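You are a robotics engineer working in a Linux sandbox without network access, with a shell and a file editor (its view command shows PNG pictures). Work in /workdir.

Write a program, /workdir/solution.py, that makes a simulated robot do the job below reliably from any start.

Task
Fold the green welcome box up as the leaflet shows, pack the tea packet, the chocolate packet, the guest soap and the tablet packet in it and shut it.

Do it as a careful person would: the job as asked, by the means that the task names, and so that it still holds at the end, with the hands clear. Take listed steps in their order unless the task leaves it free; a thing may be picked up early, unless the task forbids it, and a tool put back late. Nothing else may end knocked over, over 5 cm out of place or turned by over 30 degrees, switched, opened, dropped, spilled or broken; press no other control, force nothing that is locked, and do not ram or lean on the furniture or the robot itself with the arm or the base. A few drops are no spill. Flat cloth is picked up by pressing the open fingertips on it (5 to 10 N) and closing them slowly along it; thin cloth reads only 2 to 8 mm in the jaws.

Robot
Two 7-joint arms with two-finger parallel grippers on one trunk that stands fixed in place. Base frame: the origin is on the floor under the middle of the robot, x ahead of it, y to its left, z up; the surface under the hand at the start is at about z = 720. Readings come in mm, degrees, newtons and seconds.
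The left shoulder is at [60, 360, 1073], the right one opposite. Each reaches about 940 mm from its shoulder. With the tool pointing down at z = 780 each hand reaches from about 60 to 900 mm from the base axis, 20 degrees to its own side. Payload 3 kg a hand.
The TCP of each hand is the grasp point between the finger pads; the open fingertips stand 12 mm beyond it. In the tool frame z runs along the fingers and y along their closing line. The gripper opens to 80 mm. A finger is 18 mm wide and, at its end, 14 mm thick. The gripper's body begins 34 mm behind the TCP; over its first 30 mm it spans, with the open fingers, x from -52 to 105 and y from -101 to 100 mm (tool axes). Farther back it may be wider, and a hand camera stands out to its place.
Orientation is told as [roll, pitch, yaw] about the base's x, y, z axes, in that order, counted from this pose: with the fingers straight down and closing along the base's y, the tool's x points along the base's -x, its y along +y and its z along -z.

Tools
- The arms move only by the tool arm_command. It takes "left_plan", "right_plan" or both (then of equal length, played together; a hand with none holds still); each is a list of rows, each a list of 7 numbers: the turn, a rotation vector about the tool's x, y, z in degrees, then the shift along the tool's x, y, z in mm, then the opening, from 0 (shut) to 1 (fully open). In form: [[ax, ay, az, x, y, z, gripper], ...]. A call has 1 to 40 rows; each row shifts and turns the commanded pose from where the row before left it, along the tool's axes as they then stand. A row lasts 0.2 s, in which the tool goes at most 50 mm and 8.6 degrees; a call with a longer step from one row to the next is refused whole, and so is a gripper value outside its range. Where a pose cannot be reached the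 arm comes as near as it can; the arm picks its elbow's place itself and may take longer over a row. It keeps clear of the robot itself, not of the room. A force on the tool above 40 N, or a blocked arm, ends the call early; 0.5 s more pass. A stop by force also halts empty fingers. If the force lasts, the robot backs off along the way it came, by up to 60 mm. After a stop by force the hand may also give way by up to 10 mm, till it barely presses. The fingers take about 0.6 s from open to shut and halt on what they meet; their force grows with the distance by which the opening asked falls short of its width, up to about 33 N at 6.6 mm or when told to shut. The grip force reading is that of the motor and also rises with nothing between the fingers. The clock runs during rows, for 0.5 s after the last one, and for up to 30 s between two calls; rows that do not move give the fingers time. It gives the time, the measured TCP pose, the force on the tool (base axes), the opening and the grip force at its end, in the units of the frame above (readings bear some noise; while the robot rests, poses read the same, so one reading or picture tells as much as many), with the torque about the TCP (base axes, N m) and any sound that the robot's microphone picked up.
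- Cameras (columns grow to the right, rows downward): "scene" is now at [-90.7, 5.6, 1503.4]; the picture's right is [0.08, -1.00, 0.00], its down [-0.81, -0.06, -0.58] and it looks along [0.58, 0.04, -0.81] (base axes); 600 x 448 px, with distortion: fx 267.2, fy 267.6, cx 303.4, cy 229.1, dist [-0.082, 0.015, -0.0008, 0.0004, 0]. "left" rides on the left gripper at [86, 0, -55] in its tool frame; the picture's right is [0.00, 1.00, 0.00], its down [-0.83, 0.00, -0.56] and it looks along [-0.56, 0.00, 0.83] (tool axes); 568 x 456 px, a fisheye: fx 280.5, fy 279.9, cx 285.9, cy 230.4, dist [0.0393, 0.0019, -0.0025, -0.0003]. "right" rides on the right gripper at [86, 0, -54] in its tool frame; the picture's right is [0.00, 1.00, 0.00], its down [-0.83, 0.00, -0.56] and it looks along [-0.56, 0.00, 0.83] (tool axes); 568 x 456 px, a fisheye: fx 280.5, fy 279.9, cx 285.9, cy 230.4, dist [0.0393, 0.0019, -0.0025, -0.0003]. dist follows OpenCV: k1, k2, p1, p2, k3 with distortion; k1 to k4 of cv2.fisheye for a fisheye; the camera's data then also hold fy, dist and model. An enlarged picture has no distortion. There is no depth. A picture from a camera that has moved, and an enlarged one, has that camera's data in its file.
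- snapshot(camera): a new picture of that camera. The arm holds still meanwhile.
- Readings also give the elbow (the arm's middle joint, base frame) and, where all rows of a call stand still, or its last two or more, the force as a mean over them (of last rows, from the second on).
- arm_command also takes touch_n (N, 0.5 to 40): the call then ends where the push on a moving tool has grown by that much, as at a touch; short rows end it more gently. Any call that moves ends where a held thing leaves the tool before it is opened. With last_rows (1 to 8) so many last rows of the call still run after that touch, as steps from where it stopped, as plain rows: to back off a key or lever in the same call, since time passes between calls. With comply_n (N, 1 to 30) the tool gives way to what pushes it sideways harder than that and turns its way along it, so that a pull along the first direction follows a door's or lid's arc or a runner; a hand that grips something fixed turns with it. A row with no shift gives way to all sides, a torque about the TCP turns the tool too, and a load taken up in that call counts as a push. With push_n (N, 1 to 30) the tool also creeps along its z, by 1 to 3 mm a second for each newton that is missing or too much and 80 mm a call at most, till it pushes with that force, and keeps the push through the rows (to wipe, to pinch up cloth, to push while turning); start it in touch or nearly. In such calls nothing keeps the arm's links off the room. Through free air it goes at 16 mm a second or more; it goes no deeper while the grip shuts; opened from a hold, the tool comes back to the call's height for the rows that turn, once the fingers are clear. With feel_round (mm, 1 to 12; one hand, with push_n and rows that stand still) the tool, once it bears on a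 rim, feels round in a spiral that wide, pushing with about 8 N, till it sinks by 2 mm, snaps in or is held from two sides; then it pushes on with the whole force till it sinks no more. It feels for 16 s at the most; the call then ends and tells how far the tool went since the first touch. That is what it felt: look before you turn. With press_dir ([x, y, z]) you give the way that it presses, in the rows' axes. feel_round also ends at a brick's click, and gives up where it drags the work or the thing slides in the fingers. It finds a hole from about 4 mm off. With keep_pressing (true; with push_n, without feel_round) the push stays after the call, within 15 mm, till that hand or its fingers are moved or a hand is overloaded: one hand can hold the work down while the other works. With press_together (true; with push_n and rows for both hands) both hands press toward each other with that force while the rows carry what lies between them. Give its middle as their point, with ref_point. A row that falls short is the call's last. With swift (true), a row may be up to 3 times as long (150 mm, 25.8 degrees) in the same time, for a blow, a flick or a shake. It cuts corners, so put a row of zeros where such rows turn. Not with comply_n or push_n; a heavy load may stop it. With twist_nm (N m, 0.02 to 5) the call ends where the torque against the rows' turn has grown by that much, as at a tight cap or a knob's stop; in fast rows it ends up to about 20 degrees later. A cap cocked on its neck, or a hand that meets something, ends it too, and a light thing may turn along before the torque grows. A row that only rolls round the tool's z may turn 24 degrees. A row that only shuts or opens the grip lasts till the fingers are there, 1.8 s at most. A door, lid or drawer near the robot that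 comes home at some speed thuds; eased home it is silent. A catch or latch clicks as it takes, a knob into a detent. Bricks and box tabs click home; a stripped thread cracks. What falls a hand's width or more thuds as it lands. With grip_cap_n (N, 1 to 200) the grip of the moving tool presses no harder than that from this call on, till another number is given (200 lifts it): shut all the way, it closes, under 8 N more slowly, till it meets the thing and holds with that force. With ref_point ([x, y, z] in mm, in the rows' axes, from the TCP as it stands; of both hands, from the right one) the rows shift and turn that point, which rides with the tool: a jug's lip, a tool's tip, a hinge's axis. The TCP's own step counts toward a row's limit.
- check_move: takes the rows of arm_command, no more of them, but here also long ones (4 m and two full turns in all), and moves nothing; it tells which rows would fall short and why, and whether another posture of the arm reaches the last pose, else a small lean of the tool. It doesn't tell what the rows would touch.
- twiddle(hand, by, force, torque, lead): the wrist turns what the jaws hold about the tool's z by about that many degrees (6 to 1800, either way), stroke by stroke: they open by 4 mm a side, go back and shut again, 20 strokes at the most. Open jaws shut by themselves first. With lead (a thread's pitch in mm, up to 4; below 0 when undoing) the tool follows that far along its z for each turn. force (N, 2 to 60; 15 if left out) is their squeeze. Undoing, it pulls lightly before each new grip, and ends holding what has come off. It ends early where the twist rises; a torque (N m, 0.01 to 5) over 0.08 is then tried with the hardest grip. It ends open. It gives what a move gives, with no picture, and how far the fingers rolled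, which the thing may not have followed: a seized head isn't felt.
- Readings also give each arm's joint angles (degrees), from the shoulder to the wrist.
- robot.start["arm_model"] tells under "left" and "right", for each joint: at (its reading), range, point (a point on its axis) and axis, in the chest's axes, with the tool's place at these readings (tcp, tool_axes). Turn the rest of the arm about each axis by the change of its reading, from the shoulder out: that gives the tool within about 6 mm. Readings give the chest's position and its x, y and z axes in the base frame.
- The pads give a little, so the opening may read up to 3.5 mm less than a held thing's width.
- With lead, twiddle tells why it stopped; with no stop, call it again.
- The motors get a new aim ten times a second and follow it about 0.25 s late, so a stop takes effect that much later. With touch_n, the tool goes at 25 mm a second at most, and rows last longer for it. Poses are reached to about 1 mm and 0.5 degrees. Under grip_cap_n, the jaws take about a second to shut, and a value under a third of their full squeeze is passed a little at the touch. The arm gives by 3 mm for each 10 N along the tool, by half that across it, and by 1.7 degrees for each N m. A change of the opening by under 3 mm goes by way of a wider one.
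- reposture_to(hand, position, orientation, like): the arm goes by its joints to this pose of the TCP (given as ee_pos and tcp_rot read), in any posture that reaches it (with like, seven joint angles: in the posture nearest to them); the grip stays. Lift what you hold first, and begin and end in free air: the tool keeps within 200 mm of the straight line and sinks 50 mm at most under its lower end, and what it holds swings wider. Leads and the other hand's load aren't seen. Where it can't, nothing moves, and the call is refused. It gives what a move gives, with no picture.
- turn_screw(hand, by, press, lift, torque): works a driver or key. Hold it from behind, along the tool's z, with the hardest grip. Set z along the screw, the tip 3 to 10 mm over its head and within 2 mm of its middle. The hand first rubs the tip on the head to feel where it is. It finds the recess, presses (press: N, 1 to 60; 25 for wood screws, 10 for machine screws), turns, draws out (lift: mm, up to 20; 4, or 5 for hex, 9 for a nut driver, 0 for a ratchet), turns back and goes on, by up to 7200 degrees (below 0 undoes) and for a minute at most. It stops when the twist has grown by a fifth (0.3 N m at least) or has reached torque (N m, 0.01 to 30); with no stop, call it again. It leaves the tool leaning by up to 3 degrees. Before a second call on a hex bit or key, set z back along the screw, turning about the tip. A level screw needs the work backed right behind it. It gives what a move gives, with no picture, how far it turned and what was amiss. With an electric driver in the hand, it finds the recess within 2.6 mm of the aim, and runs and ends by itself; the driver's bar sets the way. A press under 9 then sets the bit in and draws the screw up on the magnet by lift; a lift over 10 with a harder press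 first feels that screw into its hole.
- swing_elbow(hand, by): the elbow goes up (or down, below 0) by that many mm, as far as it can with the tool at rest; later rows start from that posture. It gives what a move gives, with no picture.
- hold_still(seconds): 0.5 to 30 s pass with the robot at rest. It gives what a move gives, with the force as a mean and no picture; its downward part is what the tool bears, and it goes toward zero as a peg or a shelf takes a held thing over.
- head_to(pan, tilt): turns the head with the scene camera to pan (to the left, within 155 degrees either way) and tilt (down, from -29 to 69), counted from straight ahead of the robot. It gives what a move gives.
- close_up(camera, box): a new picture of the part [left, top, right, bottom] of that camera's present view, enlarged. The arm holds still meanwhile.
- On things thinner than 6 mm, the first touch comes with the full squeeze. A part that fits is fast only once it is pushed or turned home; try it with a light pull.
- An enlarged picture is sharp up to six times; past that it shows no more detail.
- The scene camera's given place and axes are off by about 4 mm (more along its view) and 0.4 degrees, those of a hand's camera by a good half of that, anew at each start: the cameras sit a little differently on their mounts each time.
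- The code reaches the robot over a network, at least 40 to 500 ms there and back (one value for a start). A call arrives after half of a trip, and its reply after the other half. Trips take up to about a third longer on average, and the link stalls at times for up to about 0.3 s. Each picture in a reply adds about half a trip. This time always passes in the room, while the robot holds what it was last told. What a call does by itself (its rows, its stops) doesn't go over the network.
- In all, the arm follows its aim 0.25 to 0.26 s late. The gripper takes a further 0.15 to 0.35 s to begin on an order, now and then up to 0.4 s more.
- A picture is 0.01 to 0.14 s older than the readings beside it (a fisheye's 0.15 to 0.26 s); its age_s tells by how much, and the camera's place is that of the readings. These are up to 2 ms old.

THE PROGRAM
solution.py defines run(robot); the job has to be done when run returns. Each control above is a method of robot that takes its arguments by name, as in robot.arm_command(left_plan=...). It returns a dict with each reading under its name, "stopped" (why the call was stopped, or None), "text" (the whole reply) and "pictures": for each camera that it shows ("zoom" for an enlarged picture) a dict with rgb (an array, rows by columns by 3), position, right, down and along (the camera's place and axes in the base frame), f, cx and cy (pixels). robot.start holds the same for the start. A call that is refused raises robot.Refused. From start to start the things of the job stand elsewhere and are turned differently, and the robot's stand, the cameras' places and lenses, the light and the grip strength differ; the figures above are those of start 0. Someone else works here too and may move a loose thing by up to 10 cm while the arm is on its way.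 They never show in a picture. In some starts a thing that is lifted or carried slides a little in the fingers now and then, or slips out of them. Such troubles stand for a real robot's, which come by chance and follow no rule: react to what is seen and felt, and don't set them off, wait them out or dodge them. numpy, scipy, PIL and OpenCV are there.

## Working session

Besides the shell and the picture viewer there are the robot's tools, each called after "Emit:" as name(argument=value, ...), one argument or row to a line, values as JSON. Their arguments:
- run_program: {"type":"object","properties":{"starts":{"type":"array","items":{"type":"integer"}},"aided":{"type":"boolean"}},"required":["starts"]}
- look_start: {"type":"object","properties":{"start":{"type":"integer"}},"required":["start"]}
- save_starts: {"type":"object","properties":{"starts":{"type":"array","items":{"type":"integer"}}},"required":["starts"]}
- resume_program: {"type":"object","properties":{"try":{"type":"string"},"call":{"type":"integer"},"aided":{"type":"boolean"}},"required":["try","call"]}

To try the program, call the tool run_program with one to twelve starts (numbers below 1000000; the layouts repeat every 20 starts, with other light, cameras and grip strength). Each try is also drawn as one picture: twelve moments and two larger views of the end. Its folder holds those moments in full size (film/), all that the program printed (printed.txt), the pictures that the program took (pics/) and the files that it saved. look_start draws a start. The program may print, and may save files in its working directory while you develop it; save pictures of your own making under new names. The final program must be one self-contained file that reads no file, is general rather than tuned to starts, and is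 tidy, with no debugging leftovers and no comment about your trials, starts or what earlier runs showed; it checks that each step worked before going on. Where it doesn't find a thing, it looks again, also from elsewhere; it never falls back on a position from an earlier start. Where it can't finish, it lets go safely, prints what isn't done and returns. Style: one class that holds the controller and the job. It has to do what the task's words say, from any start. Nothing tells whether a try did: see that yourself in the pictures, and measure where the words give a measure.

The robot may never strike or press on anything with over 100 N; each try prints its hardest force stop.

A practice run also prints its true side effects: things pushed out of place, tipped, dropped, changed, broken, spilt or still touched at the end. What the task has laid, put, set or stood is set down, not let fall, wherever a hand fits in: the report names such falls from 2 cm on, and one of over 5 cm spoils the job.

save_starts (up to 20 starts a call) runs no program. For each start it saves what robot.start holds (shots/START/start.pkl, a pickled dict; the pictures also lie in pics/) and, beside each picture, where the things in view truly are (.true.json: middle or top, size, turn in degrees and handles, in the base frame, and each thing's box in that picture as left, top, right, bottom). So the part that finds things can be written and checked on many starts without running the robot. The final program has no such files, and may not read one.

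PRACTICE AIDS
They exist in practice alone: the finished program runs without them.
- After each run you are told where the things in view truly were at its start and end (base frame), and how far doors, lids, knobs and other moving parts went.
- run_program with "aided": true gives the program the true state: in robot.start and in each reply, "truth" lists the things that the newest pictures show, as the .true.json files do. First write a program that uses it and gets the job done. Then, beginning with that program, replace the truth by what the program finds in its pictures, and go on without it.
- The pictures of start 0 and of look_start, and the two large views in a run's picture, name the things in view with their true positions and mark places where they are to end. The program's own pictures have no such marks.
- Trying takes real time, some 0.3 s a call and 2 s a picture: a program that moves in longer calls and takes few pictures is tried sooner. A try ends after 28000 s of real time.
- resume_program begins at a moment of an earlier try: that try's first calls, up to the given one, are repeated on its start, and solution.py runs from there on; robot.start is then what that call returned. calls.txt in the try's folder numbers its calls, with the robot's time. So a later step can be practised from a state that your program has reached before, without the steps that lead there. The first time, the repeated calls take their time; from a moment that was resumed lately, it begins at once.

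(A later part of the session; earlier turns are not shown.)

```bash
cd /workdir/runs; for r in 034 035 036 037 038 039 040 041; do echo "== $r"; d=$(ls -d ${r}_*); grep -m1 -n "b=Bot(robot)" $d/solution.py | cut -c1-100; head -3 $d/calls.txt >/dev/null; cut -c1-170 $d/log.txt | grep -v "^to\|^still" | head -44; done 2>&1 | head -250
```

```text
== 034
132:    b=Bot(robot); B=Box(365.04,24.62,1.42); H,P=Rr,L
t22.6  l [232.4  46.  732.4] err[0. 0. 0.] 0.0d F[ 0.3 -0.4  0.4] g0.0 stopped in row 7 (left hand): F changed by as much as was asked; the c
t23.9 press r [379.1  25.3 737.3] err[0. 0. 0.] 0.0d F[ 2.5 -3.  25.7] g79.8 
t26.8 push l [236.4  46.1 732.8] err[0. 0. 0.] 0.0d F[-7.8  0.   1.4] g0.0 
   t26.8 {} (365.0, 25.0, 721.0, -89.0, 0)
t29.0 lift l [241.1  46.6 755. ] err[0. 0. 0.] 0.0d F[-7.5  0.1 -0.8] g0.0 
   t29.0 {'front wall': 22.2} (365.0, 25.0, 721.0, -89.0, 0)
[ 3.7 -3.5 26. ]
t30.2 back l [232.7  46.2 746.2] err[3.3 0.3 1.4] 0.1d F[ 0.1 -1.1  0.7] g0.0 
   t30.2 {'front wall': 4.9} (365.0, 25.0, 721.0, -89.0, 0)
t31.7 re l [235.4  45.2 734.3] err[-0.  -0.9  0. ] 0.0d F[-0.3  0.2 -0.5] g0.0 
   t31.7 {'front wall': 4.9} (365.0, 25.0, 721.0, -89.0, 0)
t33.1 push l [236.9  45.6 734.4] err[0. 0. 0.] 0.0d F[-7.3 -0.5  1.3] g0.0 
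   t33.1 {'front wall': 5.0} (365.0, 25.0, 721.0, -89.0, 0)
t35.8 lift2 l [250.7  45.8 767.8] err[0. 0. 0.] 0.0d F[-4.1 -2.3 -1.4] g0.0 
   t35.8 {'front wall': 40.9} (365.0, 25.0, 721.0, -89.0, 0)
[ 2.8 -2.6 25.4]
t39.5 re l [236.7  21.7 745.3] err[2.4 0.3 1.1] 0.4d F[-0.1  0.  -0.4] g24.1 
   t39.5 {'front wall': 15.7} (365.0, 25.0, 721.0, -89.0, 0)
== 035
132:    b=Bot(robot); B=Box(365.04,24.62,1.42); H,P=Rr,L
t42.7  l [273.   21.6 769.7] err[-2.  -0.8  1. ] 0.3d F[-3.9 -1.4 -0.8] g24.1 
   t44.1 {'front wall': 63.2} (366.0, 25.0, 721.0, -89.0, 0)
   t47.0 {'front wall': 31.4} (366.0, 25.0, 721.0, -89.0, 0)
t50.1  l [292.2  22.6 773.9] err[-1.6 -0.3  0.3] 0.3d F[-5.1  0.3  0.3] g24.1 
   t51.5 {'front wall': 87.0} (366.0, 25.0, 721.0, -89.0, 0)
   t61.6 {'front wall': 87.1} (366.0, 25.0, 721.0, -89.0, 0)
   t64.8 {'front wall': 50.1} (366.0, 25.0, 721.0, -89.0, 0)
t67.8  l [307.9  22.3 772.2] err[-1.4 -0.9  0.8] 0.2d F[-3.9 -0.9  0.5] g24.1 
   t69.3 {'front wall': 107.3} (366.0, 25.0, 721.0, -89.0, 0)
   t72.7 {'front wall': 57.7} (366.0, 25.0, 721.0, -89.0, 0)
t76.2  l [318.7  22.7 766.7] err[-1.2 -0.8  0.4] 0.2d F[-3.1  0.   1.3] g24.1 
   t77.7 {'front wall': 122.6} (366.0, 25.0, 721.0, -89.0, 0)
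   t81.2 {'front wall': 66.4} (366.0, 25.0, 721.0, -89.0, 0)
   t84.8 {'front wall': 66.4} (366.0, 25.0, 721.0, -89.0, 0)
   J [111.4, 30.1, -41.3, 157.6, -3.8, -5.7, 80.1] [-12.8, 62.3, 55.7, 118.9, -48.1, 51.9, -107.7]
== 036
132:    b=Bot(robot); B=Box(365.9,24.62,1.42); H,P=Rr,L
t88.2 hgo r [ 371.6 -149.1  765.9] err[1.4 0.6 2. ] 0.2d F[-0.1 -0.2  0.1] g79.8 
   J [111.1, 30.0, -41.2, 157.6, -4.1, -5.8, 80.2] [-10.4, 25.8, 25.4, 157.3, -45.6, -5.6, -33.2]
t90.4  r [ 370.4 -149.8  737.3] err[0. 0. 0.] 0.0d F[-0.1 -0.2  1.3] g79.8 stopped in row 3 (right hand): F changed by as much as was asked; the 
t91.6 press r [ 370.4 -149.7  736.8] err[0. 0. 0.] 0.0d F[-3.2 -3.2 22.1] g79.8 
t93.0 trim r [ 370.3 -150.   736.4] err[0. 0. 0.] 0.0d F[-1.  -2.7 25.7] g79.8 
t94.5 trim r [ 370.3 -150.   736.5] err[0. 0. 0.] 0.0d F[ 1.6  0.1 24.5] g79.8 
t98.8  l [331.2 -17.4 760.5] err[-3.  -1.2  3.2] 0.5d F[-7.8  2.   7.2] g0.0 
   t100.0 {'front wall': 140.4, 'right front ear': -7.5, 'left front ear': -7.5, 'right wall top': -0.8, 'right inner wall': 0.9} (367.0, 25.0, 721.0, -89.0, 0)
   t103.5 {'front wall': 75.9, 'right front ear': -0.7, 'left front ear': -0.7, 'right wall top': -0.8, 'right inner wall': 0.9} (367.0, 25.0, 722.0, -89.0, 0)
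t107.0  l [336.6 -17.1 760.1] err[0. 0. 0.] 0.0d F[-2.1 -2.1  3.2] g2.8 stopped in row 13 (left hand): F passed its limit at 42 N (the reading stops so far: 1, the hardes
t108.2  l [335.8 -17.8 760.3] err[-0.8 -0.7  0.2] 0.2d F[-0.8 -0.2  5.2] g0.3  stops so far: 1, the hardest at 42 N
   t108.2 {'front wall': 138.6, 'right front ear': -6.3, 'left front ear': -6.3} (374.0, 24.0, 721.0, -91.0, 0)
   t123.9 {'front wall': 138.6, 'right front ear': -6.3, 'left front ear': -6.3} (374.0, 24.0, 721.0, -91.0, 0)
   J [80.0, 28.3, -22.6, 144.8, -6.3, 2.0, 68.1] [3.3, 30.2, 12.7, 155.3, -43.5, -11.6, -33.4]
== 037
132:    b=Bot(robot); B=Box(374,24,-1); H,P=Rr,L
t124.8 press r [ 371.5 -150.2  736.6] err[0. 0. 0.] 0.0d F[-2.2 -3.5 24. ] g79.7  stops so far: 1, the hardest at 46 N
t127.1  l [284.1 -14.5 767. ] err[ 0.2 -0.1 -2.1] 0.4d F[ 0.2 -0.5  1. ] g0.0  stops so far: 1, the hardest at 46 N
t128.3  l [284.1 -14.7 767.1] err[ 0.2 -0.3 -2. ] 0.5d F[ 0.   0.3 -0.3] g0.0  stops so far: 1, the hardest at 46 N
   t128.3 {'right wall top': -0.8, 'right inner wall': 0.9, 'front wall': 79.6, 'right front ear': -1.0, 'left front ear': -1.0} (374.0, 23.0, 722.0, -90.0, 0)
   t138.9 {'right wall top': -0.8, 'right inner wall': 0.9, 'front wall': 79.6, 'right front ear': -1.0, 'left front ear': -1.0} (374.0, 23.0, 722.0, -90.0, 0)
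t141.6  l [335.4 -14.3 761.3] err[-1.9  1.1  0.8] 0.3d F[-4.4 -0.4  2.7] g0.0  stops so far: 1, the hardest at 46 N
t142.8  l [335.5 -14.3 761.3] err[-1.8  1.1  0.8] 0.3d F[-4.   0.6  2.9] g0.0  stops so far: 1, the hardest at 46 N
   t142.8 {'right wall top': -0.8, 'right inner wall': 0.9, 'front wall': 136.1, 'right front ear': -2.1, 'left front ear': -2.1} (374.0, 23.0, 721.0, -90.0, 0)
t174.8  l [335.9 -14.2 761.3] err[-1.4  1.2  0.8] 0.3d F[-2.2  0.4  1.7] g0.0  stops so far: 1, the hardest at 46 N
   t174.8 {'right wall top': -0.8, 'right inner wall': 0.9, 'front wall': 136.1, 'right front ear': -2.1, 'left front ear': -2.2} (375.0, 23.0, 721.0, -91.0, 0)
t176.9  l [287.9 -13.2 770.9] err[-0.4  1.3 -0. ] 0.3d F[-0.4  0.2  0.7] g0.0  stops so far: 1, the hardest at 46 N
t178.1  l [287.8 -13.4 771. ] err[-0.5  1.1  0.1] 0.3d F[0.2 0.3 0.2] g0.0  stops so far: 1, the hardest at 46 N
   t178.1 {'right wall top': -0.8, 'right inner wall': 0.9, 'front wall': 79.6, 'right front ear': -1.3, 'left front ear': -1.3} (375.0, 23.0, 722.0, -91.0, 0)
t180.6  l [336.1 -15.3 761.4] err[-1.2  0.1  0.9] 0.3d F[-4.8  0.   2.1] g0.0  stops so far: 1, the hardest at 46 N
t181.8  l [336.3 -15.3 761.2] err[-1.   0.1  0.7] 0.3d F[-3.2  0.2  2.7] g0.0  stops so far: 1, the hardest at 46 N
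   t181.8 {'right wall top': -0.8, 'right inner wall': 0.9, 'front wall': 136.3, 'right front ear': -2.3, 'left front ear': -2.3} (375.0, 23.0, 721.0, -91.0, 0)
t213.7  l [336.4 -15.2 761.1] err[-0.9  0.2  0.6] 0.3d F[-2.5 -0.4  2.5] g0.0  stops so far: 1, the hardest at 46 N
   t213.7 {'right wall top': -0.8, 'right inner wall': 0.9, 'front wall': 136.4, 'right front ear': -2.4, 'left front ear': -2.4} (376.0, 23.0, 721.0, -91.0, 0)
t245.6  l [336.6 -15.2 761.1] err[-0.7  0.2  0.6] 0.3d F[-2.1  0.7  2.4] g0.0  stops so far: 1, the hardest at 46 N
   t245.6 {'right wall top': -0.8, 'right inner wall': 0.9, 'front wall': 136.3, 'right front ear': -2.4, 'left front ear': -2.4} (376.0, 23.0, 722.0, -91.0, 0)
t247.4  l [291.5 -13.6 772.5] err[0.3 1.  0.6] 0.1d F[ 0.3 -0.2  0. ] g0.0  stops so far: 1, the hardest at 46 N
t248.7  l [291.3 -13.6 772.5] err[0.1 1.  0.6] 0.2d F[ 0.4  0.2 -0.1] g0.0  stops so far: 1, the hardest at 46 N
   t248.7 {'right wall top': -0.8, 'right inner wall': 0.9, 'front wall': 79.6, 'right front ear': -1.3, 'left front ear': -1.3} (376.0, 23.0, 722.0, -91.0, 0)
   t264.3 {'right wall top': -0.8, 'right inner wall': 0.9, 'front wall': 79.6, 'right front ear': -1.2, 'left front ear': -1.2} (376.0, 23.0, 722.0, -91.0, 0)
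   J [116.1, 35.0, -45.7, 152.0, -0.5, -4.5, 76.8] [3.5, 30.3, 12.6, 155.0, -44.1, -11.4, -32.7]
== 038
158:    b=Bot(robot); B=Box(374,23.3,-.5); H,P=Rr,L
t125.4  l [285.8 -16.9 773.5] err[ 0.8  0.5 -1.6] 0.1d F[-0.2  0.5 -0.8] g0.0  stops so far: 1, the hardest at 46 N
t126.5  l [286.7 -15.6 835.2] err[1.7 1.8 0.1] 0.2d F[-0.4 -1.4  0. ] g0.0  stops so far: 1, the hardest at 46 N
   t126.5 {'front wall': 79.6, 'right front ear': -1.0, 'left front ear': -1.0} (374.0, 23.0, 722.0, -90.0, 0)
t127.7  r [ 372.  -150.   750.5] err[ 0.5  0.2 -0.5] 0.1d F[-0.4 -0.6  0. ] g79.8  stops so far: 1, the hardest at 46 N
t130.3  r [ 371.1 -162.2  746. ] err[-1.3  0.1 -0.4] 0.3d F[-0.1 -0.3  0.1] g79.8 l [651.3  -9.5 830.1] err[-1.4 -0.4 -1.9] 0.5d F[-0.4 -1.  -1.4] g44.2  stops so far: 1,
t131.4  l [666.2 -20.7 758.8] err[ 0.8 -0.2  0.7] 0.1d F[ 0.4 -1.2  1.3] g44.2  stops so far: 1, the hardest at 46 N
t132.8  l [664.6 -21.7 734.9] err[-0.8 -1.2 -1.2] 0.1d F[-0.3  0.9 -0.1] g44.2  stops so far: 1, the hardest at 46 N
t134.1  l [664.4 -21.3 733.5] err[0. 0. 0.] 0.0d F[ 1.1 -0.2  0.3] g44.2 stopped in row 3 (left hand): F changed by as much as was asked; the c stops so far: 1, the harde
t134.9  r [ 372.1 -162.1  741.2] err[-0.3  0.2 -0.2] 0.3d F[-0.5  0.2  0.8] g79.8  stops so far: 1, the hardest at 46 N
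t136.3  r [ 373.3 -161.8  737.6] err[0. 0. 0.] 0.0d F[ 0.  -0.1  1. ] g79.8 stopped in row 4 (right hand): F changed by as much as was asked; the  stops so far: 1, the ha
t137.6 press r [ 373.4 -161.7  737.1] err[0. 0. 0.] 0.0d F[-1.4 -4.  23.1] g79.9  stops so far: 1, the hardest at 46 N
t139.0 trim r [ 373.4 -161.7  737.1] err[0. 0. 0.] 0.0d F[-2.1 -3.9 22.2] g79.9  stops so far: 1, the hardest at 46 N
t140.5 trim r [ 373.4 -161.7  737.1] err[0. 0. 0.] 0.0d F[-2.7  0.  25.3] g79.9  stops so far: 1, the hardest at 46 N
t141.7  l [661.7 -21.4 734.5] err[-0.7 -0.1  0.7] 0.1d F[-1.   0.  -0.4] g44.2  stops so far: 1, the hardest at 46 N
t143.4 push l [660.5 -20.2 734.6] err[0. 0. 0.] 0.0d F[ 4.6  1.2 -0.8] g44.1  stops so far: 1, the hardest at 46 N
   t143.4 {'right front ear': -1.0} (373.0, 23.0, 722.0, -90.0, 0)
corner1 [276.8  -5.7   1.4]
t145.2 hand l [658.8 -23.3 739.6] err[0. 0. 0.] 0.0d F[ 2.4 -0.4 -0.2] g44.2  stops so far: 1, the hardest at 46 N
   t145.2 {'right inner wall': 0.6, 'right front ear': -1.0, 'lid': 1.6} (373.0, 23.0, 722.0, -90.0, 0)
corner2 [275.4 -77.7   2.3] [-2.6 -1.5 22.6]
t148.7 arc l [643.2 -23.3 810.5] err[0. 0. 0.] 0.0d F[ 1.9  0.4 -0.5] g44.2  stops so far: 1, the hardest at 46 N
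   t148.7 {'right inner wall': 0.8, 'right outer wall': -0.6, 'right front ear': -1.0, 'tuck flap': 2.9, 'lid': 10.9} (372.0, 23.0, 722.0, -90.0, 0)
corner2 [259.5 -77.7  73.2] [-2.6 -0.6 21.6]
t150.6 to30 l [617.5  -8.8 845.3] err[ 0.5 -1.3  1.5] 0.4d F[ 3.2 -2.   1.1] g44.2  stops so far: 1, the hardest at 46 N
   t150.6 {'right inner wall': 0.9, 'right outer wall': -1.6, 'right front ear': -1.0, 'tuck flap': 5.3, 'lid': 22.0} (366.0, 24.0, 722.0, -88.0, 0)
t152.6 to50 l [561.4  11.6 896.9] err[-0.5 -0.5  0.1] 0.1d F[-0.1  0.   0.7] g44.1  stops so far: 1, the hardest at 46 N
   t152.6 {'right inner wall': 0.9, 'front wall': 79.5, 'right outer wall': -1.3, 'right front ear': -1.0, 'back wall': -1.3, 'tuck flap': 0.8, 'lid': 10.6} (366.0, 24.0,
t155.3 to80 l [455.   22.2 933.7] err[ 1.1 -0.4  0.3] 0.0d F[ 0.   0.2 -0.5] g44.1  stops so far: 1, the hardest at 46 N
   t155.3 {'right inner wall': 0.8, 'front wall': 79.5, 'right outer wall': -1.2, 'right front ear': -1.0, 'back wall': -1.3, 'lid': 10.6} (366.0, 24.0, 723.0, -88.0, 0)
t158.0 to110 l [352.9  22.8 914.5] err[-0.3 -0.7 -0. ] 0.0d F[0.2 0.  0.1] g44.1  stops so far: 1, the hardest at 46 N
   t158.0 {'right inner wall': 0.8, 'front wall': 79.5, 'right outer wall': -1.2, 'right front ear': -1.0, 'back wall': -1.2, 'left front ear': -1.0} (366.0, 24.0, 723.0,
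t160.0 to130 l [297.6  23.8 873.7] err[ 1.1 -0.2 -0.4] 0.0d F[-0.1  0.9  0. ] g44.1  stops so far: 1, the hardest at 46 N
   t160.0 {'right inner wall': 0.8, 'front wall': 79.5, 'right outer wall': -1.1, 'right front ear': -1.0, 'back wall': -1.2, 'left front ear': -1.0} (366.0, 24.0, 723.0,
t161.0 to136 l [283.   23.3 858.3] err[ 0.4 -0.8 -0.1] 0.0d F[ 0.8 -0.1 -0.2] g44.1  stops so far: 1, the hardest at 46 N
   t161.0 {'right inner wall': 0.8, 'front wall': 79.5, 'right outer wall': -1.1, 'right front ear': -1.0, 'back wall': -1.2, 'left front ear': -1.0} (366.0, 24.0, 723.0,
   t164.7 {'right inner wall': 0.8, 'front wall': 79.5, 'right outer wall': -1.1, 'right front ear': -1.0, 'back wall': -1.2, 'left front ear': -1.0} (366.0, 24.0, 723.0,
t167.9 back l [527.9  21.5 916.1] err[-0.4 -0.5  0.9] 0.2d F[-0.6 -0.5 -0.9] g44.1  stops so far: 1, the hardest at 46 N
   t167.9 {'right inner wall': 0.8, 'front wall': 79.5, 'right outer wall': -1.1, 'right front ear': -1.0, 'back wall': -1.1, 'tuck flap': 0.8, 'lid': 10.6} (366.0, 24.0,
t168.8  l [525.8  22.3 956.3] err[-2.5  0.3  1.1] 0.0d F[-0.3 -0.3 -0.9] g44.1  stops so far: 1, the hardest at 46 N
   t168.8 {'right inner wall': 0.8, 'front wall': 79.5, 'right outer wall': -1.1, 'right front ear': -1.0, 'back wall': -1.1, 'tuck flap': 0.8, 'lid': 10.6} (366.0, 24.0,
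   J [56.0, 13.5, -20.6, 120.0, 6.4, 47.5, 31.0] [-5.4, 33.0, 15.6, 155.6, -47.9, -15.3, -35.4]
== 039
156:    b=Bot(robot); B=Box(374,23.3,-.5); H,P=Rr,L
t125.4  l [285.8 -16.9 773.5] err[ 0.8  0.5 -1.6] 0.1d F[-0.2  0.5 -0.8] g0.0  stops so far: 1, the hardest at 46 N
t126.5  l [286.7 -15.6 835.2] err[1.7 1.8 0.1] 0.2d F[-0.4 -1.4  0. ] g0.0  stops so far: 1, the hardest at 46 N
   t126.5 {'front wall': 79.6, 'right front ear': -1.0, 'left front ear': -1.0} (374.0, 23.0, 722.0, -90.0, 0)
t127.7  r [ 372.  -150.   750.5] err[ 0.5  0.2 -0.5] 0.1d F[-0.4 -0.6  0. ] g79.8  stops so far: 1, the hardest at 46 N
t130.3  r [ 371.1 -162.2  746. ] err[-1.3  0.1 -0.4] 0.3d F[-0.1 -0.3  0.1] g79.8 l [651.3  -9.5 830.1] err[-1.4 -0.4 -1.9] 0.5d F[-0.4 -1.  -1.4] g44.2  stops so far: 1,
t131.9  l [667.2  -0.6 757.8] err[ 1.3 -0.1 -0.5] 0.3d F[ 0.3 -0.8  0.5] g60.2  stops so far: 1, the hardest at 46 N
t133.3  l [663.8  -1.2 735.9] err[-2.1 -0.7 -0.4] 0.4d F[ 0.9 -0.1  0.3] g60.2  stops so far: 1, the hardest at 46 N
t135.0  l [664.7  -1.  734. ] err[0. 0. 0.] 0.0d F[0.7 0.1 0.1] g60.2 stopped in row 5 (left hand): F changed by as much as was asked; the c stops so far: 1, the hardest 
t135.8  r [ 373.2 -162.2  740.8] err[ 0.8  0.1 -0.6] 0.3d F[ 0.7 -0.4 -0.4] g79.8  stops so far: 1, the hardest at 46 N
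t137.2  r [ 372.6 -162.2  737.7] err[0. 0. 0.] 0.0d F[ 0.1 -0.2  1. ] g79.8 stopped in row 4 (right hand): F changed by as much as was asked; the  stops so far: 1, the ha
t138.5 press r [ 372.8 -162.2  737.2] err[0. 0. 0.] 0.0d F[-2.2 -5.6 25.1] g79.7  stops so far: 1, the hardest at 46 N
t139.9 trim r [ 372.8 -162.2  737.2] err[0. 0. 0.] 0.0d F[-3.  -2.7 26.1] g79.7  stops so far: 1, the hardest at 46 N
t141.2 trim r [ 372.8 -162.2  737.2] err[0. 0. 0.] 0.0d F[-3.3 -3.5 25.5] g79.7  stops so far: 1, the hardest at 46 N
t142.4  l [662.6  -1.2 734.2] err[-0.1 -0.2 -0.1] 0.1d F[ 0.2 -0.4  0.2] g60.2  stops so far: 1, the hardest at 46 N
t144.1 push l [661.3  -1.1 734.6] err[0. 0. 0.] 0.0d F[ 2.8 -0.1  1. ] g60.2  stops so far: 1, the hardest at 46 N
   t144.1 {'right front ear': -1.0} (373.0, 23.0, 722.0, -90.0, 0)
corner1 [276.8  21.3   1.1]
t145.9 hand l [660.2  -3.8 745.6] err[0. 0. 0.] 0.0d F[ 4.2  0.9 -0.2] g60.0  stops so far: 1, the hardest at 46 N
   t145.9 {'right inner wall': 0.6, 'right front ear': -1.0, 'lid': 2.4} (373.0, 23.0, 722.0, -90.0, 0)
corner2 [276.5 -63.6   2.4] [-2.1 -1.2 26.2]
a1 3.7853006966914178 u0 56.97389704766522
t147.5 to12 l [649.1  -3.3 798.6] err[ 1.1  0.3 -0.1] 0.4d F[6.5 0.  1.1] g60.0  stops so far: 1, the hardest at 46 N
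   t147.5 {'right inner wall': 0.6, 'right front ear': -1.0, 'tuck flap': 3.3, 'lid': 10.8} (373.0, 23.0, 722.0, -90.0, 0)
t149.0 to20 l [630.   -2.9 838.3] err[-0.3  0.6  0.3] 0.4d F[4.9 0.7 1. ] g59.9  stops so far: 1, the hardest at 46 N
   t149.0 {'right wall top': -0.6, 'right inner wall': 0.7, 'right front ear': -1.0, 'tuck flap': 5.3, 'lid': 18.8} (372.0, 23.0, 722.0, -90.0, 0)
t150.7 to30 l [607.4  -1.9 872.5] err[-0.7  1.4 -0. ] 0.3d F[ 2.  -0.1 -0.2] g60.0  stops so far: 1, the hardest at 46 N
   t150.7 {'right inner wall': 1.0, 'front wall': 79.6, 'right outer wall': -1.6, 'right front ear': -1.0, 'tuck flap': 5.2, 'lid': 21.0} (372.0, 23.0, 722.0, -90.0, 0)
t152.9 to45 l [565.2  -2.9 912.6] err[-0.4  0.  -0.1] 0.3d F[ 2.  -0.7  0.8] g60.1  stops so far: 1, the hardest at 46 N
   t152.9 {'right wall top': -0.7, 'right inner wall': 0.8, 'front wall': 79.6, 'right front ear': -1.0, 'tuck flap': 5.1, 'lid': 21.7} (372.0, 23.0, 722.0, -90.0, 0)
t154.9 to70 l [475.5   1.4 932.8] err[-2.2  0.2  0.5] 0.5d F[ 1.8 -0.2  0.2] g59.9  stops so far: 1, the hardest at 46 N
   t154.9 {'right wall top': -0.7, 'right inner wall': 0.8, 'right front ear': -1.0, 'back wall': 53.3, 'tuck flap': 4.8, 'lid': 35.5} (372.0, 23.0, 722.0, -90.0, 0)
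t157.8 to110 l [341.1   4.1 906.5] err[-0.8  0.5  1.1] 0.4d F[0.6 0.4 2. ] g59.9  stops so far: 1, the hardest at 46 N
   t157.8 {'right wall top': -0.7, 'right inner wall': 0.8, 'front wall': 79.6, 'right front ear': -1.0, 'tuck flap': 3.8, 'lid': 31.4} (372.0, 23.0, 722.0, -90.0, 0)
t159.4 to130 l [288.9   4.3 860.9] err[ 0.3  0.2 -0.1] 0.5d F[0.  0.6 1.5] g59.9  stops so far: 1, the hardest at 46 N
   t159.4 {'right wall top': -0.7, 'right inner wall': 0.8, 'front wall': 79.6, 'right front ear': -1.0, 'tuck flap': 3.4, 'lid': 29.9} (372.0, 23.0, 722.0, -90.0, 0)
t160.5 to136 l [275.8   5.1 844.4] err[-0.2  0.9  0. ] 0.5d F[1.2 0.1 0.4] g59.8  stops so far: 1, the hardest at 46 N
   t160.5 {'right wall top': -0.7, 'right inner wall': 0.8, 'front wall': 79.6, 'right front ear': -1.0, 'tuck flap': 3.2, 'lid': 28.9} (372.0, 23.0, 722.0, -90.0, 0)
   t164.1 {'right wall top': -0.7, 'right inner wall': 0.8, 'front wall': 79.6, 'right front ear': -1.0, 'tuck flap': 3.2, 'lid': 28.7} (373.0, 23.0, 722.0, -90.0, 0)
t167.3 back l [514.2  -0.  931.1] err[-0.5  0.6  1.2] 0.4d F[0.3 1.2 0. ] g59.7  stops so far: 1, the hardest at 46 N
   t167.3 {'right wall top': -0.7, 'right inner wall': 0.8, 'front wall': 79.6, 'right front ear': -1.0, 'tuck flap': 1.5, 'lid': 16.1} (373.0, 23.0, 722.0, -90.0, 0)
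t168.2  l [514.6  -0.8 968.2] err[-0.1 -0.2 -1.7] 0.5d F[-0.4 -1.  -0.7] g59.7  stops so far: 1, the hardest at 46 N
   t168.2 {'right wall top': -0.7, 'right inner wall': 0.8, 'front wall': 79.6, 'right front ear': -1.0, 'back wall': 68.7, 'tuck flap': 1.5, 'lid': 16.1} (373.0, 23.0, 7
   J [66.5, 16.5, -27.5, 114.1, -0.9, 56.2, 37.3] [-5.4, 33.1, 15.4, 155.7, -47.9, -15.7, -35.4]
== 040
156:    b=Bot(robot); B=Box(374,23.3,-.5); H,P=Rr,L
[275.9 -64.    2.2] 56.32963170190061
t147.7 to10 l [652.6  -4.  782.7] err[0. 0. 0.] 0.0d F[ 2.1 -1.  -1.5] g60.0  stops so far: 1, the hardest at 46 N
   t147.7 {'right inner wall': 0.9, 'tuck flap': 1.9, 'right outer wall': -0.7, 'right front ear': -1.0, 'lid': 8.1} (373.0, 23.0, 722.0, -90.0, 0)
  c2 [268.7 -63.8  39.5] shift [ 0.8  0.1 -0.7] [[634.0, 23.0, 779.0]]
t149.8 to20 l [638.8  -3.3 827. ] err[0. 0. 0.] 0.0d F[ 1.4 -0.2 -0.7] g60.0  stops so far: 1, the hardest at 46 N
   t149.8 {'right inner wall': 1.0, 'tuck flap': 4.0, 'right outer wall': -1.1, 'right front ear': -1.0, 'lid': 13.0} (373.0, 23.0, 722.0, -90.0, 0)
  c2 [254.9 -63.3  83.8] shift [ 6.   0.7 -0.6] [[621.0, 23.0, 813.0]]
t152.0 to35 l [619.2  -3.6 873.7] err[0. 0. 0.] 0.0d F[-0.4  0.4  0.5] g60.0  stops so far: 1, the hardest at 46 N
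   t152.0 {'right inner wall': 0.9, 'tuck flap': 0.6, 'right outer wall': -0.9, 'right front ear': -1.0, 'lid': -1.0, 'front wall': 79.5} (373.0, 23.0, 722.0, -90.0, 0)
  c2 [235.3 -63.7 130.5] shift [20.4  0.1 -0.1] [[642.0, 23.0, 734.0]]
t154.4 to62 l [529.4  -2.6 929.5] err[0. 0. 0.] 0.0d F[ 0.8 -0.5  0.1] g60.0  stops so far: 1, the hardest at 46 N
   t154.4 {'right inner wall': 0.9, 'tuck flap': 0.6, 'right outer wall': -0.8, 'right front ear': -1.0, 'lid': -1.0, 'front wall': 79.5, 'back wall': 3.7} (373.0, 23.0, 
  c2 [145.5 -63.5 186.3] shift [17.1  0.3  0.3] [[642.0, 22.0, 733.0]]
t157.5 to100 l [378.6  -1.  932.4] err[0.6 0.7 1.1] 0.4d F[-0.6 -1.5  1.1] g60.0  stops so far: 1, the hardest at 46 N
   t157.5 {'right inner wall': 0.8, 'right outer wall': -0.8, 'right front ear': -1.0, 'lid': -1.0, 'front wall': 79.5, 'back wall': 3.7, 'left front ear': -1.0} (373.0, 
t160.1 to139 l [273.6  -0.7 851.1] err[0.1 0.1 0.9] 0.3d F[0.1 0.  0.2] g60.0  stops so far: 1, the hardest at 46 N
   t160.1 {'right inner wall': 0.8, 'right outer wall': -0.7, 'right front ear': -1.0, 'front wall': 79.5, 'back wall': 3.7, 'left front ear': -1.0} (373.0, 23.0, 722.0, 
   t165.8 {'right inner wall': 0.8, 'right outer wall': -0.7, 'right front ear': -1.0, 'front wall': 79.5, 'back wall': 3.7, 'left front ear': -1.0} (373.0, 23.0, 722.0, 
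t169.2 back l [526.4  -2.7 924.5] err[-0.2  0.3  0.9] 0.4d F[0.  0.2 0.3] g60.0  stops so far: 1, the hardest at 46 N
   t169.2 {'right inner wall': 0.8, 'right outer wall': -0.6, 'right front ear': -1.0, 'lid': -1.0, 'front wall': 79.5, 'back wall': 3.7} (373.0, 23.0, 722.0, -90.0, 0)
t170.0  l [525.7  -2.9 964.4] err[-0.9  0.1  0.8] 0.4d F[-0.4 -0.1 -0.2] g60.0  stops so far: 1, the hardest at 46 N
   t170.0 {'right inner wall': 0.8, 'right outer wall': -0.6, 'right front ear': -1.0, 'lid': -1.0, 'front wall': 79.5, 'back wall': 3.7} (373.0, 23.0, 722.0, -90.0, 0)
   J [64.8, 20.3, -25.7, 109.0, -4.1, 61.1, 39.4] [-5.3, 33.2, 15.2, 155.8, -47.6, -16.0, -35.3]
== 041
156:    b=Bot(robot); B=Box(373,23.3,-.5); H,P=Rr,L
[269.6 -63.9  40.1] 8.032379281129659 54.82833388706763
t149.5 to20 l [631.4  -3.1 839.4] err[ 1.3  0.7 -0. ] 0.1d F[ 2.1 -0.3 -1.6] g60.0  stops so far: 1, the hardest at 46 N
   t149.5 {'right inner wall': 1.5, 'right wall top': 0.9, 'tuck flap': 3.7, 'right outer wall': -3.0, 'right front ear': -1.0, 'lid': 12.6} (373.0, 23.0, 723.0, -90.0, 1
  c2 [248.6 -63.2  96.2] [240.    2.8 108. ]
t151.8 to35 l [596.8  -2.2 884.9] err[ 0.7  1.3 -0.7] 0.1d F[ 0.   0.  -0.9] g60.0  stops so far: 1, the hardest at 46 N
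   t151.8 {'right inner wall': 1.2, 'right wall top': 0.7, 'tuck flap': 4.4, 'right outer wall': -2.5, 'right front ear': -1.0, 'lid': 14.2, 'front wall': 79.6} (373.0, 2
  c2 [214.  -62.6 141.7] [207.    2.5 150. ]
t153.8 to62 l [509.7  -0.3 939.9] err[-0.1  2.5 -0.3] 0.1d F[ 1.5 -0.9  0. ] g59.8  stops so far: 1, the hardest at 46 N
   t153.8 {'right inner wall': 1.0, 'tuck flap': 4.4, 'right outer wall': -1.9, 'right front ear': -1.0, 'lid': 13.1, 'front wall': 79.6} (373.0, 23.0, 722.0, -90.0, 0)
  c2 [126.9 -61.4 196.7] [123.    1.8 203. ]
t156.4 to100 l [375.2   1.5 934.9] err[-0.2  3.1  0.1] 0.2d F[ 0.8  0.3 -0.9] g59.8  stops so far: 1, the hardest at 46 N
   t156.4 {'right inner wall': 0.9, 'tuck flap': 2.0, 'right outer wall': -0.8, 'right front ear': -1.0, 'lid': 9.8, 'back wall': 101.9} (373.0, 23.0, 722.0, -90.0, 0)
  c2 [ -7.6 -60.8 191.7] [-14.    0.6 202. ]
t159.1 to139 l [268.9   1.2 855. ] err[-0.2  1.9  3. ] 0.2d F[ 1.5 -1.1 -0.8] g59.8  stops so far: 1, the hardest at 46 N
   t159.1 {'right inner wall': 0.8, 'right wall top': -0.7, 'tuck flap': 2.6, 'right front ear': -1.0, 'right back ear': -1.7, 'lid': 14.8, 'front wall': 79.6} (373.0, 23
  c2 [-113.9  -62.   111.8] [-122.    -1.4  114. ]
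   t164.7 {'right inner wall': 0.8, 'right wall top': -0.7, 'tuck flap': 2.6, 'right front ear': -1.0, 'right back ear': -4.5, 'lid': 13.5, 'front wall': 79.6} (373.0, 23
t168.1 back l [523.9  -1.6 937.1] err[-0.   1.3  1.6] 0.3d F[0.3 0.2 0.3] g59.9  stops so far: 1, the hardest at 46 N
   t168.1 {'right inner wall': 0.8, 'right wall top': -0.7, 'tuck flap': 1.5, 'right front ear': -1.0, 'right back ear': -1.1, 'lid': 1.3, 'front wall': 79.6} (373.0, 23.
t169.0  l [522.2  -0.7 976.2] err[-1.7  2.2  0.7] 0.2d F[ 0.4 -0.1  0.1] g59.9  stops so far: 1, the hardest at 46 N
   t169.0 {'right inner wall': 0.8, 'right wall top': -0.7, 'tuck flap': 1.5, 'right front ear': -1.0, 'right back ear': -1.1, 'lid': 1.3, 'front wall': 79.6, 'back wall'
   J [67.4, 19.0, -28.2, 109.4, -4.2, 62.1, 39.4] [-5.3, 33.2, 15.3, 155.8, -47.6, -16.0, -35.3]
```

```bash
cd /workdir/runs; sed -n '155,175p' 040_*/solution.py; sed -n '/^def edge_lift/,/^def chain/p' 040_*/solution.py | head -30;  sed -n '127,140p' 026_*/solution.py; for r in 059 068; do echo == $r; cut -c1-200 ${r}_*/log.txt | head -60; done
```

```text
def run(robot):
    b=Bot(robot); B=Box(374,23.3,-.5); H,P=Rr,L
    ls=(59,109.5,52.4); rel=lambda a:A(.8,.2)*min(a,14)
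    ed=lambda a:chain(a,rel(a),ls)
    Q=b.cmd[P][1]; c2=A(9,-44,12); p2=b.cmd[P][0]+Q@c2; n=B.R@A(-1,0,0)
    a1=3.8; q=B.R.T@(p2-B.o); u0=q[0]-ed(a1)[0][0]; print(q,u0)
    def pt(a,ov,R=Q):
        (u,z),th=ed(a); d=A(cos(th),0,sin(th)); tip=A(u0+u,q[1],z)
        tip=tip+(A(0,0,-ov) if th<90 else -ov*d)
        return (B.P(*tip)-R@c2,R,None)
    a0=a1; ov=24-q[2]; pd=list(Q.T@n)
    for a,N,d in ((10,2.3,1.),(20,2.3,1.5),(35,1.7,2),(62,1.4,3)):
        sh=b.cmd[P][0]-pt(a0,ov)[0]
        r=b.move({P:[(pt(t,ov)[0]+sh,None,None) for t in steps(a0,a,d)]},v=15,push_n=N,press_dir=pd,log=f'to{a}'); b.angles(); a0=a
        print('  c2',B.R.T@(b.cmd[P][0]+Q@c2-B.o),'shift',b.cmd[P][0]-pt(a0,ov)[0],b.truth['tuck flap']['handles'])
        if r['stopped']: return
    for a in (100,139):
        r=b.move({P:[pt(t,ov,Rv(n,0)@Q) for t in steps(a0+4,a,4)]},v=15,log=f'to{a}'); b.angles(); a0=a-4
    b.note(robot.hold_still(seconds=5)); b.angles()
    b.move({P:[pt(t,ov) for t in steps(136,58,6)]},v=30,log='back'); b.angles(); b.by(P,[0,0,40]); b.angles(); joints(b)
def edge_lift(b,P,B,e,n,T0,side,N,h1,path,between=None,W=44):
    """e: edge point (u,v) midway between fingers; n inward unit (u,v); side: +-1, lateral side of corner 1 along t=z x n; path: [(inward,height)] of the edge"""
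    n=B.R@A(*n,0); t=np.cross([0,0,1.],n)*side; up=A(0,0,1); hw=W/2+14
    sx=np.sign(n@T0[:,0]); sy=np.sign(t@T0[:,1]); c1=A(9*sx,hw*sy,12); c2=A(9*sx,-hw*sy,12)
    E=B.P(*e,0); g=W/80
    def R(roll,yaw): return Rv(np.cross(t,n),yaw)@Rv(np.cross(t,up),roll)@Rv(np.cross(up,n),1)@T0
    def pose(c,p,roll,yaw): Q=R(roll,yaw); return (p-Q@c,Q,g)
    p1=E+hw*t-4*n
    b.move({P:[pose(c1,p1+25*up,-1.5,2.5)]}); b.sync(P); b.move({P:[pose(c1,p1+3*up,-1.5,2.5),S]},v=10); b.sync(P)
    b.by(P,[0,0,-8],v=.8,touch_n=1.5)
    if between: between()
    b.by(P,2*n+.3*up,v=1); pd=list(b.cmd[P][1].T@n)
    b.move({P:[S]*5},push_n=N,press_dir=pd,log='push'); b.angles()
    p1=b.cmd[P][0]+b.cmd[P][1]@c1; print('corner1',B.R.T@(p1-B.o)); rho=np.degrees(np.arcsin((h1-1.5)/(2*hw)))
    hs=[q[1] for q in path]; ins=[q[0] for q in path]; d1=np.interp(h1,hs,ins)
    w=[pose(c1,p1+up*h1*s+n*d1*s*s,-1.5+(rho+1.5)*s,2.5) for s in steps(0,1,.25)]
    w.append(pose(c1,p1+up*h1+n*d1,rho,0)); p2=w[-1][0]+w[-1][1]@c2
    w.append(pose(c2,p2,rho,-2))
    b.move({P:w},push_n=N,press_dir=pd,log='hand'); b.angles()
    p2=b.cmd[P][0]+b.cmd[P][1]@c2; print('corner2',B.R.T@(p2-B.o),b.F(Rr))
    return p2,lambda p,roll=rho,yaw=-2:pose(c2,p,roll,yaw),rho
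def chain(a,rel,ls):
def run(robot):
    t0=time.time()
    b=Bot(robot); B=Box(365.04,24.62,1.42); H,P=Rr,L
    Z=lambda n:(zoomat(b,B.P(0,0,20),75,n))
    TL=B.T(yaw=180,pitch=23); oL=(9,0,12); T=B.T(0,pitch=1); off=(-9,0,12)
    b.move({H:[(A(500,-170,930),rpy(0,0,90),1),B.pose((60,-30,100),TL,oL)+(1,),B.pose((18,0,20),TL,oL)+(1,)],P:[(A(420,220,880),None,.5),B.pose((-121,120,40),T,off)+(.5,),B.pose((-121,0,7),T,off)+(.5,)]},log='go'); joints(b)
    print(b.last['right_elbow']); b.note(robot.swing_elbow(hand=H,by=-100)); joints(b); print(b.last['right_elbow'])
    print(check(b,{P:[(b.cmd[P][0]+A(100,0,0),b.cmd[P][1],.5)]})['text'])
    hold(b,H,B,(18,0),TL,oL,n=22,want=(-4,0))
    b.by(P,[0,0,-15],v=2,touch_n=2)
    b.by(P,B.R@A(3,0,0.2),v=1); pd=list(T.T@B.R@A(1,0,0))
    b.move({P:[S]*6},push_n=9,press_dir=pd,log='push'); b.angles()
    p0=b.cmd[P][0].copy()
    b.move({P:[(p0+B.R@A(58.5*(1-cos(a))-1.5*sin(a),0,58.5*sin(a)),None,None) for a in steps(0,34,2)]},push_n=9,press_dir=pd,log='lift'); b.angles()
== 059
   t377.2 bawa:78 frwa:80 lebaea:74 lefrea:77 leouwa:38 rifrea:77 tufl:2 (465.0, 0.0, 721.0, -90.0, 0)
repost left [-44.2, 32.6, 69.2, 150.8, -98.0, 19.9, -159.9] [-0.3 -0.3  0.5]
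t386.1 hook l [401.   76.6 754.2] err[ 0.1 -1.5  1.1] 0.2d F[-0.4 -0.8  0. ] g6.9 
   t386.1 bawa:78 frwa:78 lebaea:74 lefrea:76 leouwa:38 ribaea:77 rifrea:77 (465.0, 0.0, 721.0, -90.0, 0)
t388.4 palm l [401.7  75.6 749.2] err[0. 0. 0.] 0.0d F[0.1 0.8 0.1] g6.9 stopped in row 9 (left hand): F changed by as much as was asked; the c
   t388.4 bawa:78 frwa:78 lebaea:74 lefrea:76 leouwa:38 ribaea:77 rifrea:77 (465.0, -1.0, 721.0, -90.0, 0)
t389.6 pinch l [401.7  75.6 749.2] err[0. 0. 0.] 0.0d F[0.5 0.1 0.4] g3.0 
   t389.6 bawa:77 frwa:76 lebaea:74 lefrea:76 leouwa:38 ribaea:77 rifrea:77 (465.0, 0.0, 721.0, -90.0, 0)
r 17.00142999763379 [-60.8  73.5  17.9]
t390.9 swing l [405.8  75.9 750. ] err[-0.   0.3  0.1] 0.2d F[-0.2 -0.7  0.6] g3.0 
   t390.9 bawa:76 frwa:84 lebaea:74 lefrea:78 leouwa:38 ribaea:77 rifrea:78 (465.0, 0.0, 722.0, -90.0, 0)
repost right [13.0, -3.3, 5.9, 135.1, 0.4, 48.4, 18.7] [ 0.8  0.3 -0.4]
   t397.4 bawa:90 frwa:84 lebaea:86 lefrea:78 leouwa:37 li:6 rifrea:78 tufl:2 (465.0, 0.0, 722.0, -90.0, 0)
t399.3 swing l [410.5  76.8 750.8] err[-0.   1.2  0.8] 1.5d F[-2.1  0.4  1.6] g2.5 
   t399.3 bawa:90 frwa:91 lebaea:85 lefrea:86 leliwi:-10 leouwa:36 li:6 rifrea:86 tufl:4 (465.0, 0.0, 722.0, -91.0, 1)
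[0.09, -0.77, -0.29]
t400.5 press l [410.6  76.4 749.9] err[0. 0. 0.] 0.0d F[-4.3  3.2 13.7] g2.5 
   t400.5 bawa:90 frwa:91 lebaea:85 lefrea:86 leliwi:-9 leouwa:35 li:6 rifrea:86 tufl:4 (465.0, -1.0, 721.0, -91.0, 0)
[0.22, -1.0, -0.3]
   t402.4 bawa:90 frwa:91 lebaea:86 lefrea:86 leouwa:35 li:1 rifrea:86 tufl:2 (467.0, -1.0, 722.0, -90.0, 0)
   t405.2 bawa:90 frwa:91 lebaea:86 lefrea:86 leouwa:35 ribaea:85 rifrea:87 (467.0, -1.0, 722.0, -90.0, 0)
[0.35, -0.92, -0.05]
repost right [41.2, 13.6, -24.5, 149.4, 66.3, 27.0, -44.7] [-0.2  0.1  0.3]
t416.4 W8 r [455.6 -81.6 796.8] err[ 0.3 -0.4  1.6] 0.5d F[-0.5 -3.3  3.2] g48.7 
   t416.4 frwa:91 lebaea:86 lefrea:87 leouwa:35 ribaea:90 rifrea:90 riinwa:10 riouwa:90 riwato:66 (467.0, -1.0, 721.0, -90.0, 0)
t418.4 W11 r [456.1 -81.2 763.2] err[0.8 0.5 1.6] 0.4d F[ 0.7 -3.7  3.1] g37.2 
   t418.4 bawa:90 frwa:91 lebaea:87 lefrea:87 leouwa:35 ribaea:90 rifrea:90 riinwa:36 riouwa:90 riwato:99 (468.0, 0.0, 721.0, -90.0, 0)
t419.8 W14 r [457.  -89.8 760. ] err[1.7 5.1 7.4] 1.1d F[-2.   5.5 15. ] g18.8 
   t419.8 bawa:90 frwa:91 lebaea:87 lefrea:87 leouwa:35 ribaea:90 rifrea:90 riinwa:74 riouwa:89 riwato:90 (468.0, 1.0, 721.0, -90.0, 0)
t422.1 palm r [457.  -90.1 760. ] err[0. 0. 0.] 0.0d F[-1.9  5.  15.5] g18.4 
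   t422.1 bawa:90 frwa:91 lebaea:87 lefrea:87 leouwa:35 ribaea:89 rifrea:90 riinwa:75 riouwa:89 riwato:89 (468.0, 1.0, 721.0, -90.0, 0)
t424.3 palm r [457.1 -90.3 760. ] err[0. 0. 0.] 0.0d F[-3.3  3.5 24.2] g18.4 
   t424.3 bawa:90 frwa:91 lebaea:87 lefrea:87 leouwa:35 ribaea:89 rifrea:90 riinwa:76 riouwa:89 riwato:88 (468.0, 1.0, 721.0, -90.0, 0)
t426.3  r [456.3 -95.  760.1] err[0. 0. 0.] 0.0d F[ 0.3  0.8 -1.1] g9.5 stopped in row 3 (right hand): the held thing left the tool; the commanded pose is now the heard: click, click
   t427.8 frwa:91 lebaea:87 lefrea:87 leouwa:35 ribaea:90 rifrea:90 riinwa:99 riouwa:90 riwato:80 (468.0, 0.0, 722.0, -90.0, 0)
   t428.8 frwa:91 lebaea:87 lefrea:87 leouwa:35 ribaea:90 rifrea:90 riinwa:99 riouwa:90 riwato:80 (468.0, 0.0, 722.0, -90.0, 0)
== 068
   t432.7 bawa:90 frwa:91 lebaea:85 lefrea:86 leouwa:35 lewato:8 riinwa:100 riouwa:90 riwato:80 tufl:1 (468.0, 0.0, 721.0, -90.0, 0)
   J [-130.5, 61.6, 125.3, 158.2, -56.1, 63.7, -135.8] [76.6, 21.8, -38.6, 139.4, 30.5, 27.0, 12.3]
repost left [-4.9, -31.3, -1.4, 154.1, -0.9, 57.0, -5.3] [ 0.3 -0.3  0.3] 
   t444.2 bawa:90 frwa:91 lebaea:85 lefrea:86 leouwa:35 lewato:8 riinwa:100 riouwa:90 riwato:80 tufl:1 (468.0, 0.0, 721.0, -90.0, 0)
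repost right [-40.0, -15.8, 36.8, 147.1, 39.4, 54.7, -120.2] [-0.3 -0.3 -0.1] 
   J [-13.9, 19.5, 52.2, 150.8, 34.1, 4.8, -88.9] [-11.  18.  50. 150.  39.   6. -92.] elbow [223.6, -333.0, 1352.7]
   t456.9 bawa:90 frwa:91 lebaea:85 lefrea:86 leouwa:35 lewato:8 riinwa:100 riouwa:90 riwato:80 tufl:1 (468.0, 0.0, 721.0, -90.0, 0)
t458.1 pinch r [411.  -66.1 764.4] err[-0.5  0.4 -0.2] 0.1d F[ 0.2  0.3 -0.3] g3.1 
   t458.1 bawa:90 frwa:91 lebaea:85 lefrea:86 leouwa:35 lewato:8 riinwa:99 riouwa:90 riwato:80 tufl:1 (467.0, 1.0, 722.0, -90.0, 1)
t459.3 press r [411.3 -66.  764.3] err[0. 0. 0.] 0.0d F[-1.9 -2.4 11.8] g3.1 
   t459.3 bawa:90 frwa:91 lebaea:85 lefrea:86 leouwa:35 lewato:8 riinwa:99 riouwa:90 riwato:80 tufl:1 (467.0, 1.0, 722.0, -90.0, 0)
repost left [-32.4, -14.9, 30.1, 147.5, 35.4, 52.5, -26.8] [-0.4  0.6 -0.1] 
   J [-23.9, 19.4, 35.9, 151.5, 43.2, 12.2, -32.4] [-25.  20.  37. 151.  41.  12. -31.] elbow [232.2, 383.4, 1349.7]
t473.1 W8 l [459.8  81.7 797.4] err[1.8 0.5 2.2] 0.1d F[0.7 2.2 1.7] g48.5 
   t473.1 bawa:90 frwa:90 lebaea:90 lefrea:90 leinwa:10 leouwa:90 lewato:66 riinwa:99 riouwa:90 riwato:80 tufl:1 (469.0, 1.0, 722.0, -90.0, 0)
t474.9 W11 l [461.2  81.6 764.8] err[ 3.2 -0.1  3.2] 0.2d F[-0.1  2.   4.7] g38.5 
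   t474.9 bawa:90 frwa:90 lebaea:90 lefrea:90 leinwa:33 leouwa:90 lewato:99 riinwa:99 riouwa:90 riwato:80 tufl:1 (469.0, 1.0, 721.0, -90.0, 0)
t476.7 down l [461.4  87.8 757.5] err[0. 0. 0.] 0.0d F[0.7 0.8 1.8] g22.8 stopped in row 5 (left hand): the held thing left the tool; the commanded pose is now the 
   t476.7 bawa:90 frwa:90 lebaea:90 lefrea:90 leinwa:60 leouwa:90 lewato:99 riinwa:99 riouwa:90 riwato:80 tufl:1 (469.0, 0.0, 722.0, -90.0, 0)
t479.2 rock0 l [459.3  94.6 758.6] err[1.3 3.3 1.6] 0.5d F[1.4 8.1 5.7] g9.2 
   t479.2 bawa:88 frwa:90 lebaea:90 lefrea:90 leinwa:102 leouwa:90 lewato:79 riinwa:99 riouwa:90 riwato:80 (468.0, 0.0, 721.0, -89.0, 0)
t480.4 cap l [459.2  94.6 758.6] err[ 1.2 -0.6  0. ] 0.2d F[3.9 9.4 7. ] g9.1 
   t480.4 bawa:88 frwa:90 lebaea:90 lefrea:90 leinwa:102 leouwa:90 lewato:79 riinwa:99 riouwa:90 riwato:80 (468.0, 0.0, 721.0, -90.0, 0)
t483.0 palm l [459.3  94.4 747.8] err[0. 0. 0.] 0.0d F[-1.1 11.  26.2] g9.1  heard: click, click
   t483.0 bawa:88 frwa:90 lebaea:90 lefrea:90 leinwa:93 leouwa:90 lewato:87 riinwa:99 riouwa:90 riwato:80 (468.0, 0.0, 721.0, -90.0, 0)
   t485.6 bawa:88 frwa:90 lebaea:90 lefrea:90 leinwa:92 leouwa:90 lewato:88 riinwa:99 riouwa:90 riwato:80 (468.0, 0.0, 721.0, -90.0, 0)
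   t486.6 bawa:88 frwa:90 lebaea:90 lefrea:90 leinwa:92 leouwa:90 lewato:88 riinwa:99 riouwa:90 riwato:80 (468.0, 0.0, 722.0, -90.0, 0)
repost left [14.4, 0.3, -32.5, 141.5, 59.1, 78.8, -143.1] [ 0.3  0.1 -0.1] 
   J [21.9, 22.6, -18.8, 134.4, 84.7, 69.1, -153.6] [  16.   22.  -13.  134.   84.   67. -153.] elbow [250.1, 311.8, 1335.3]
t501.3 e20 l [493.9 137.  834.4] err[0.3 0.8 0.7] 0.3d F[2.4 1.  0.5] g40.8 
   t501.3 bawa:89 frwa:90 lebaea:90 lefrea:90 leinwa:92 leliwi:12 leouwa:90 lewato:88 li:6 riinwa:99 riouwa:90 riwato:80 (468.0, 1.0, 722.0, -90.0, 0)
t502.5 e40 l [481.2 130.4 834.1] err[-0.3  1.5  0.4] 0.4d F[2.1 3.3 0.5] g40.8 
   t502.5 bawa:91 frwa:90 lebaea:90 lefrea:90 leinwa:92 leliwi:21 leouwa:90 lewato:88 li:7 riinwa:99 riouwa:90 riwato:80 (468.0, 1.0, 722.0, -90.0, 1)
t503.8 e60 l [471.  119.2 834. ] err[-0.8  1.8  0.3] 0.2d F[1.  1.9 0.1] g40.9 
   t503.8 bawa:91 frwa:91 lebaea:90 lefrea:90 leinwa:92 leliwi:44 leouwa:90 lewato:88 li:7 riinwa:99 riouwa:90 riwato:80 (468.0, 1.0, 723.0, -90.0, 2)
t505.0 e80 l [465.6 104.9 835. ] err[-0.4  1.4  1.3] 0.1d F[ 1.6  2.6 -0.4] g40.8 
   t505.0 bawa:91 frwa:91 lebaea:90 lefrea:90 leinwa:92 leliwi:74 leouwa:90 lewato:88 li:4 riinwa:99 riouwa:90 riwato:80 (469.0, 0.0, 723.0, -90.0, 2)
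t506.7 e110 l [465.6  81.1 835. ] err[0.9 0.8 1.3] 0.3d F[-0.5  2.3  0.2] g40.7 
   t506.7 bawa:91 frwa:91 lebaea:90 lefrea:90 leinwa:92 leliwi:113 leouwa:90 lewato:88 li:2 riinwa:99 riouwa:90 riwato:80 (469.0, 0.0, 723.0, -90.0, 1)
t508.1 e134 l [467.   67.7 834.7] err[0.7 1.9 1. ] 0.5d F[0.5 2.6 0.4] g40.7 
   t508.1 bawa:91 frwa:91 lebaea:90 lefrea:90 leinwa:92 leliwi:133 leouwa:90 lewato:88 li:2 riinwa:99 riouwa:90 riwato:80 (471.0, -1.0, 723.0, -91.0, 1)
   t515.1 bawa:91 frwa:91 lebaea:90 lefrea:90 leinwa:92 leliwi:76 leouwa:90 lewato:88 riinwa:99 riouwa:90 riwato:80 (470.0, 0.0, 723.0, -91.0, 1)
   t516.3 bawa:91 frwa:91 lebaea:90 lefrea:90 leinwa:92 leliwi:76 leouwa:90 lewato:88 riinwa:99 riouwa:90 riwato:80 (469.0, 0.0, 723.0, -90.0, 1)
```

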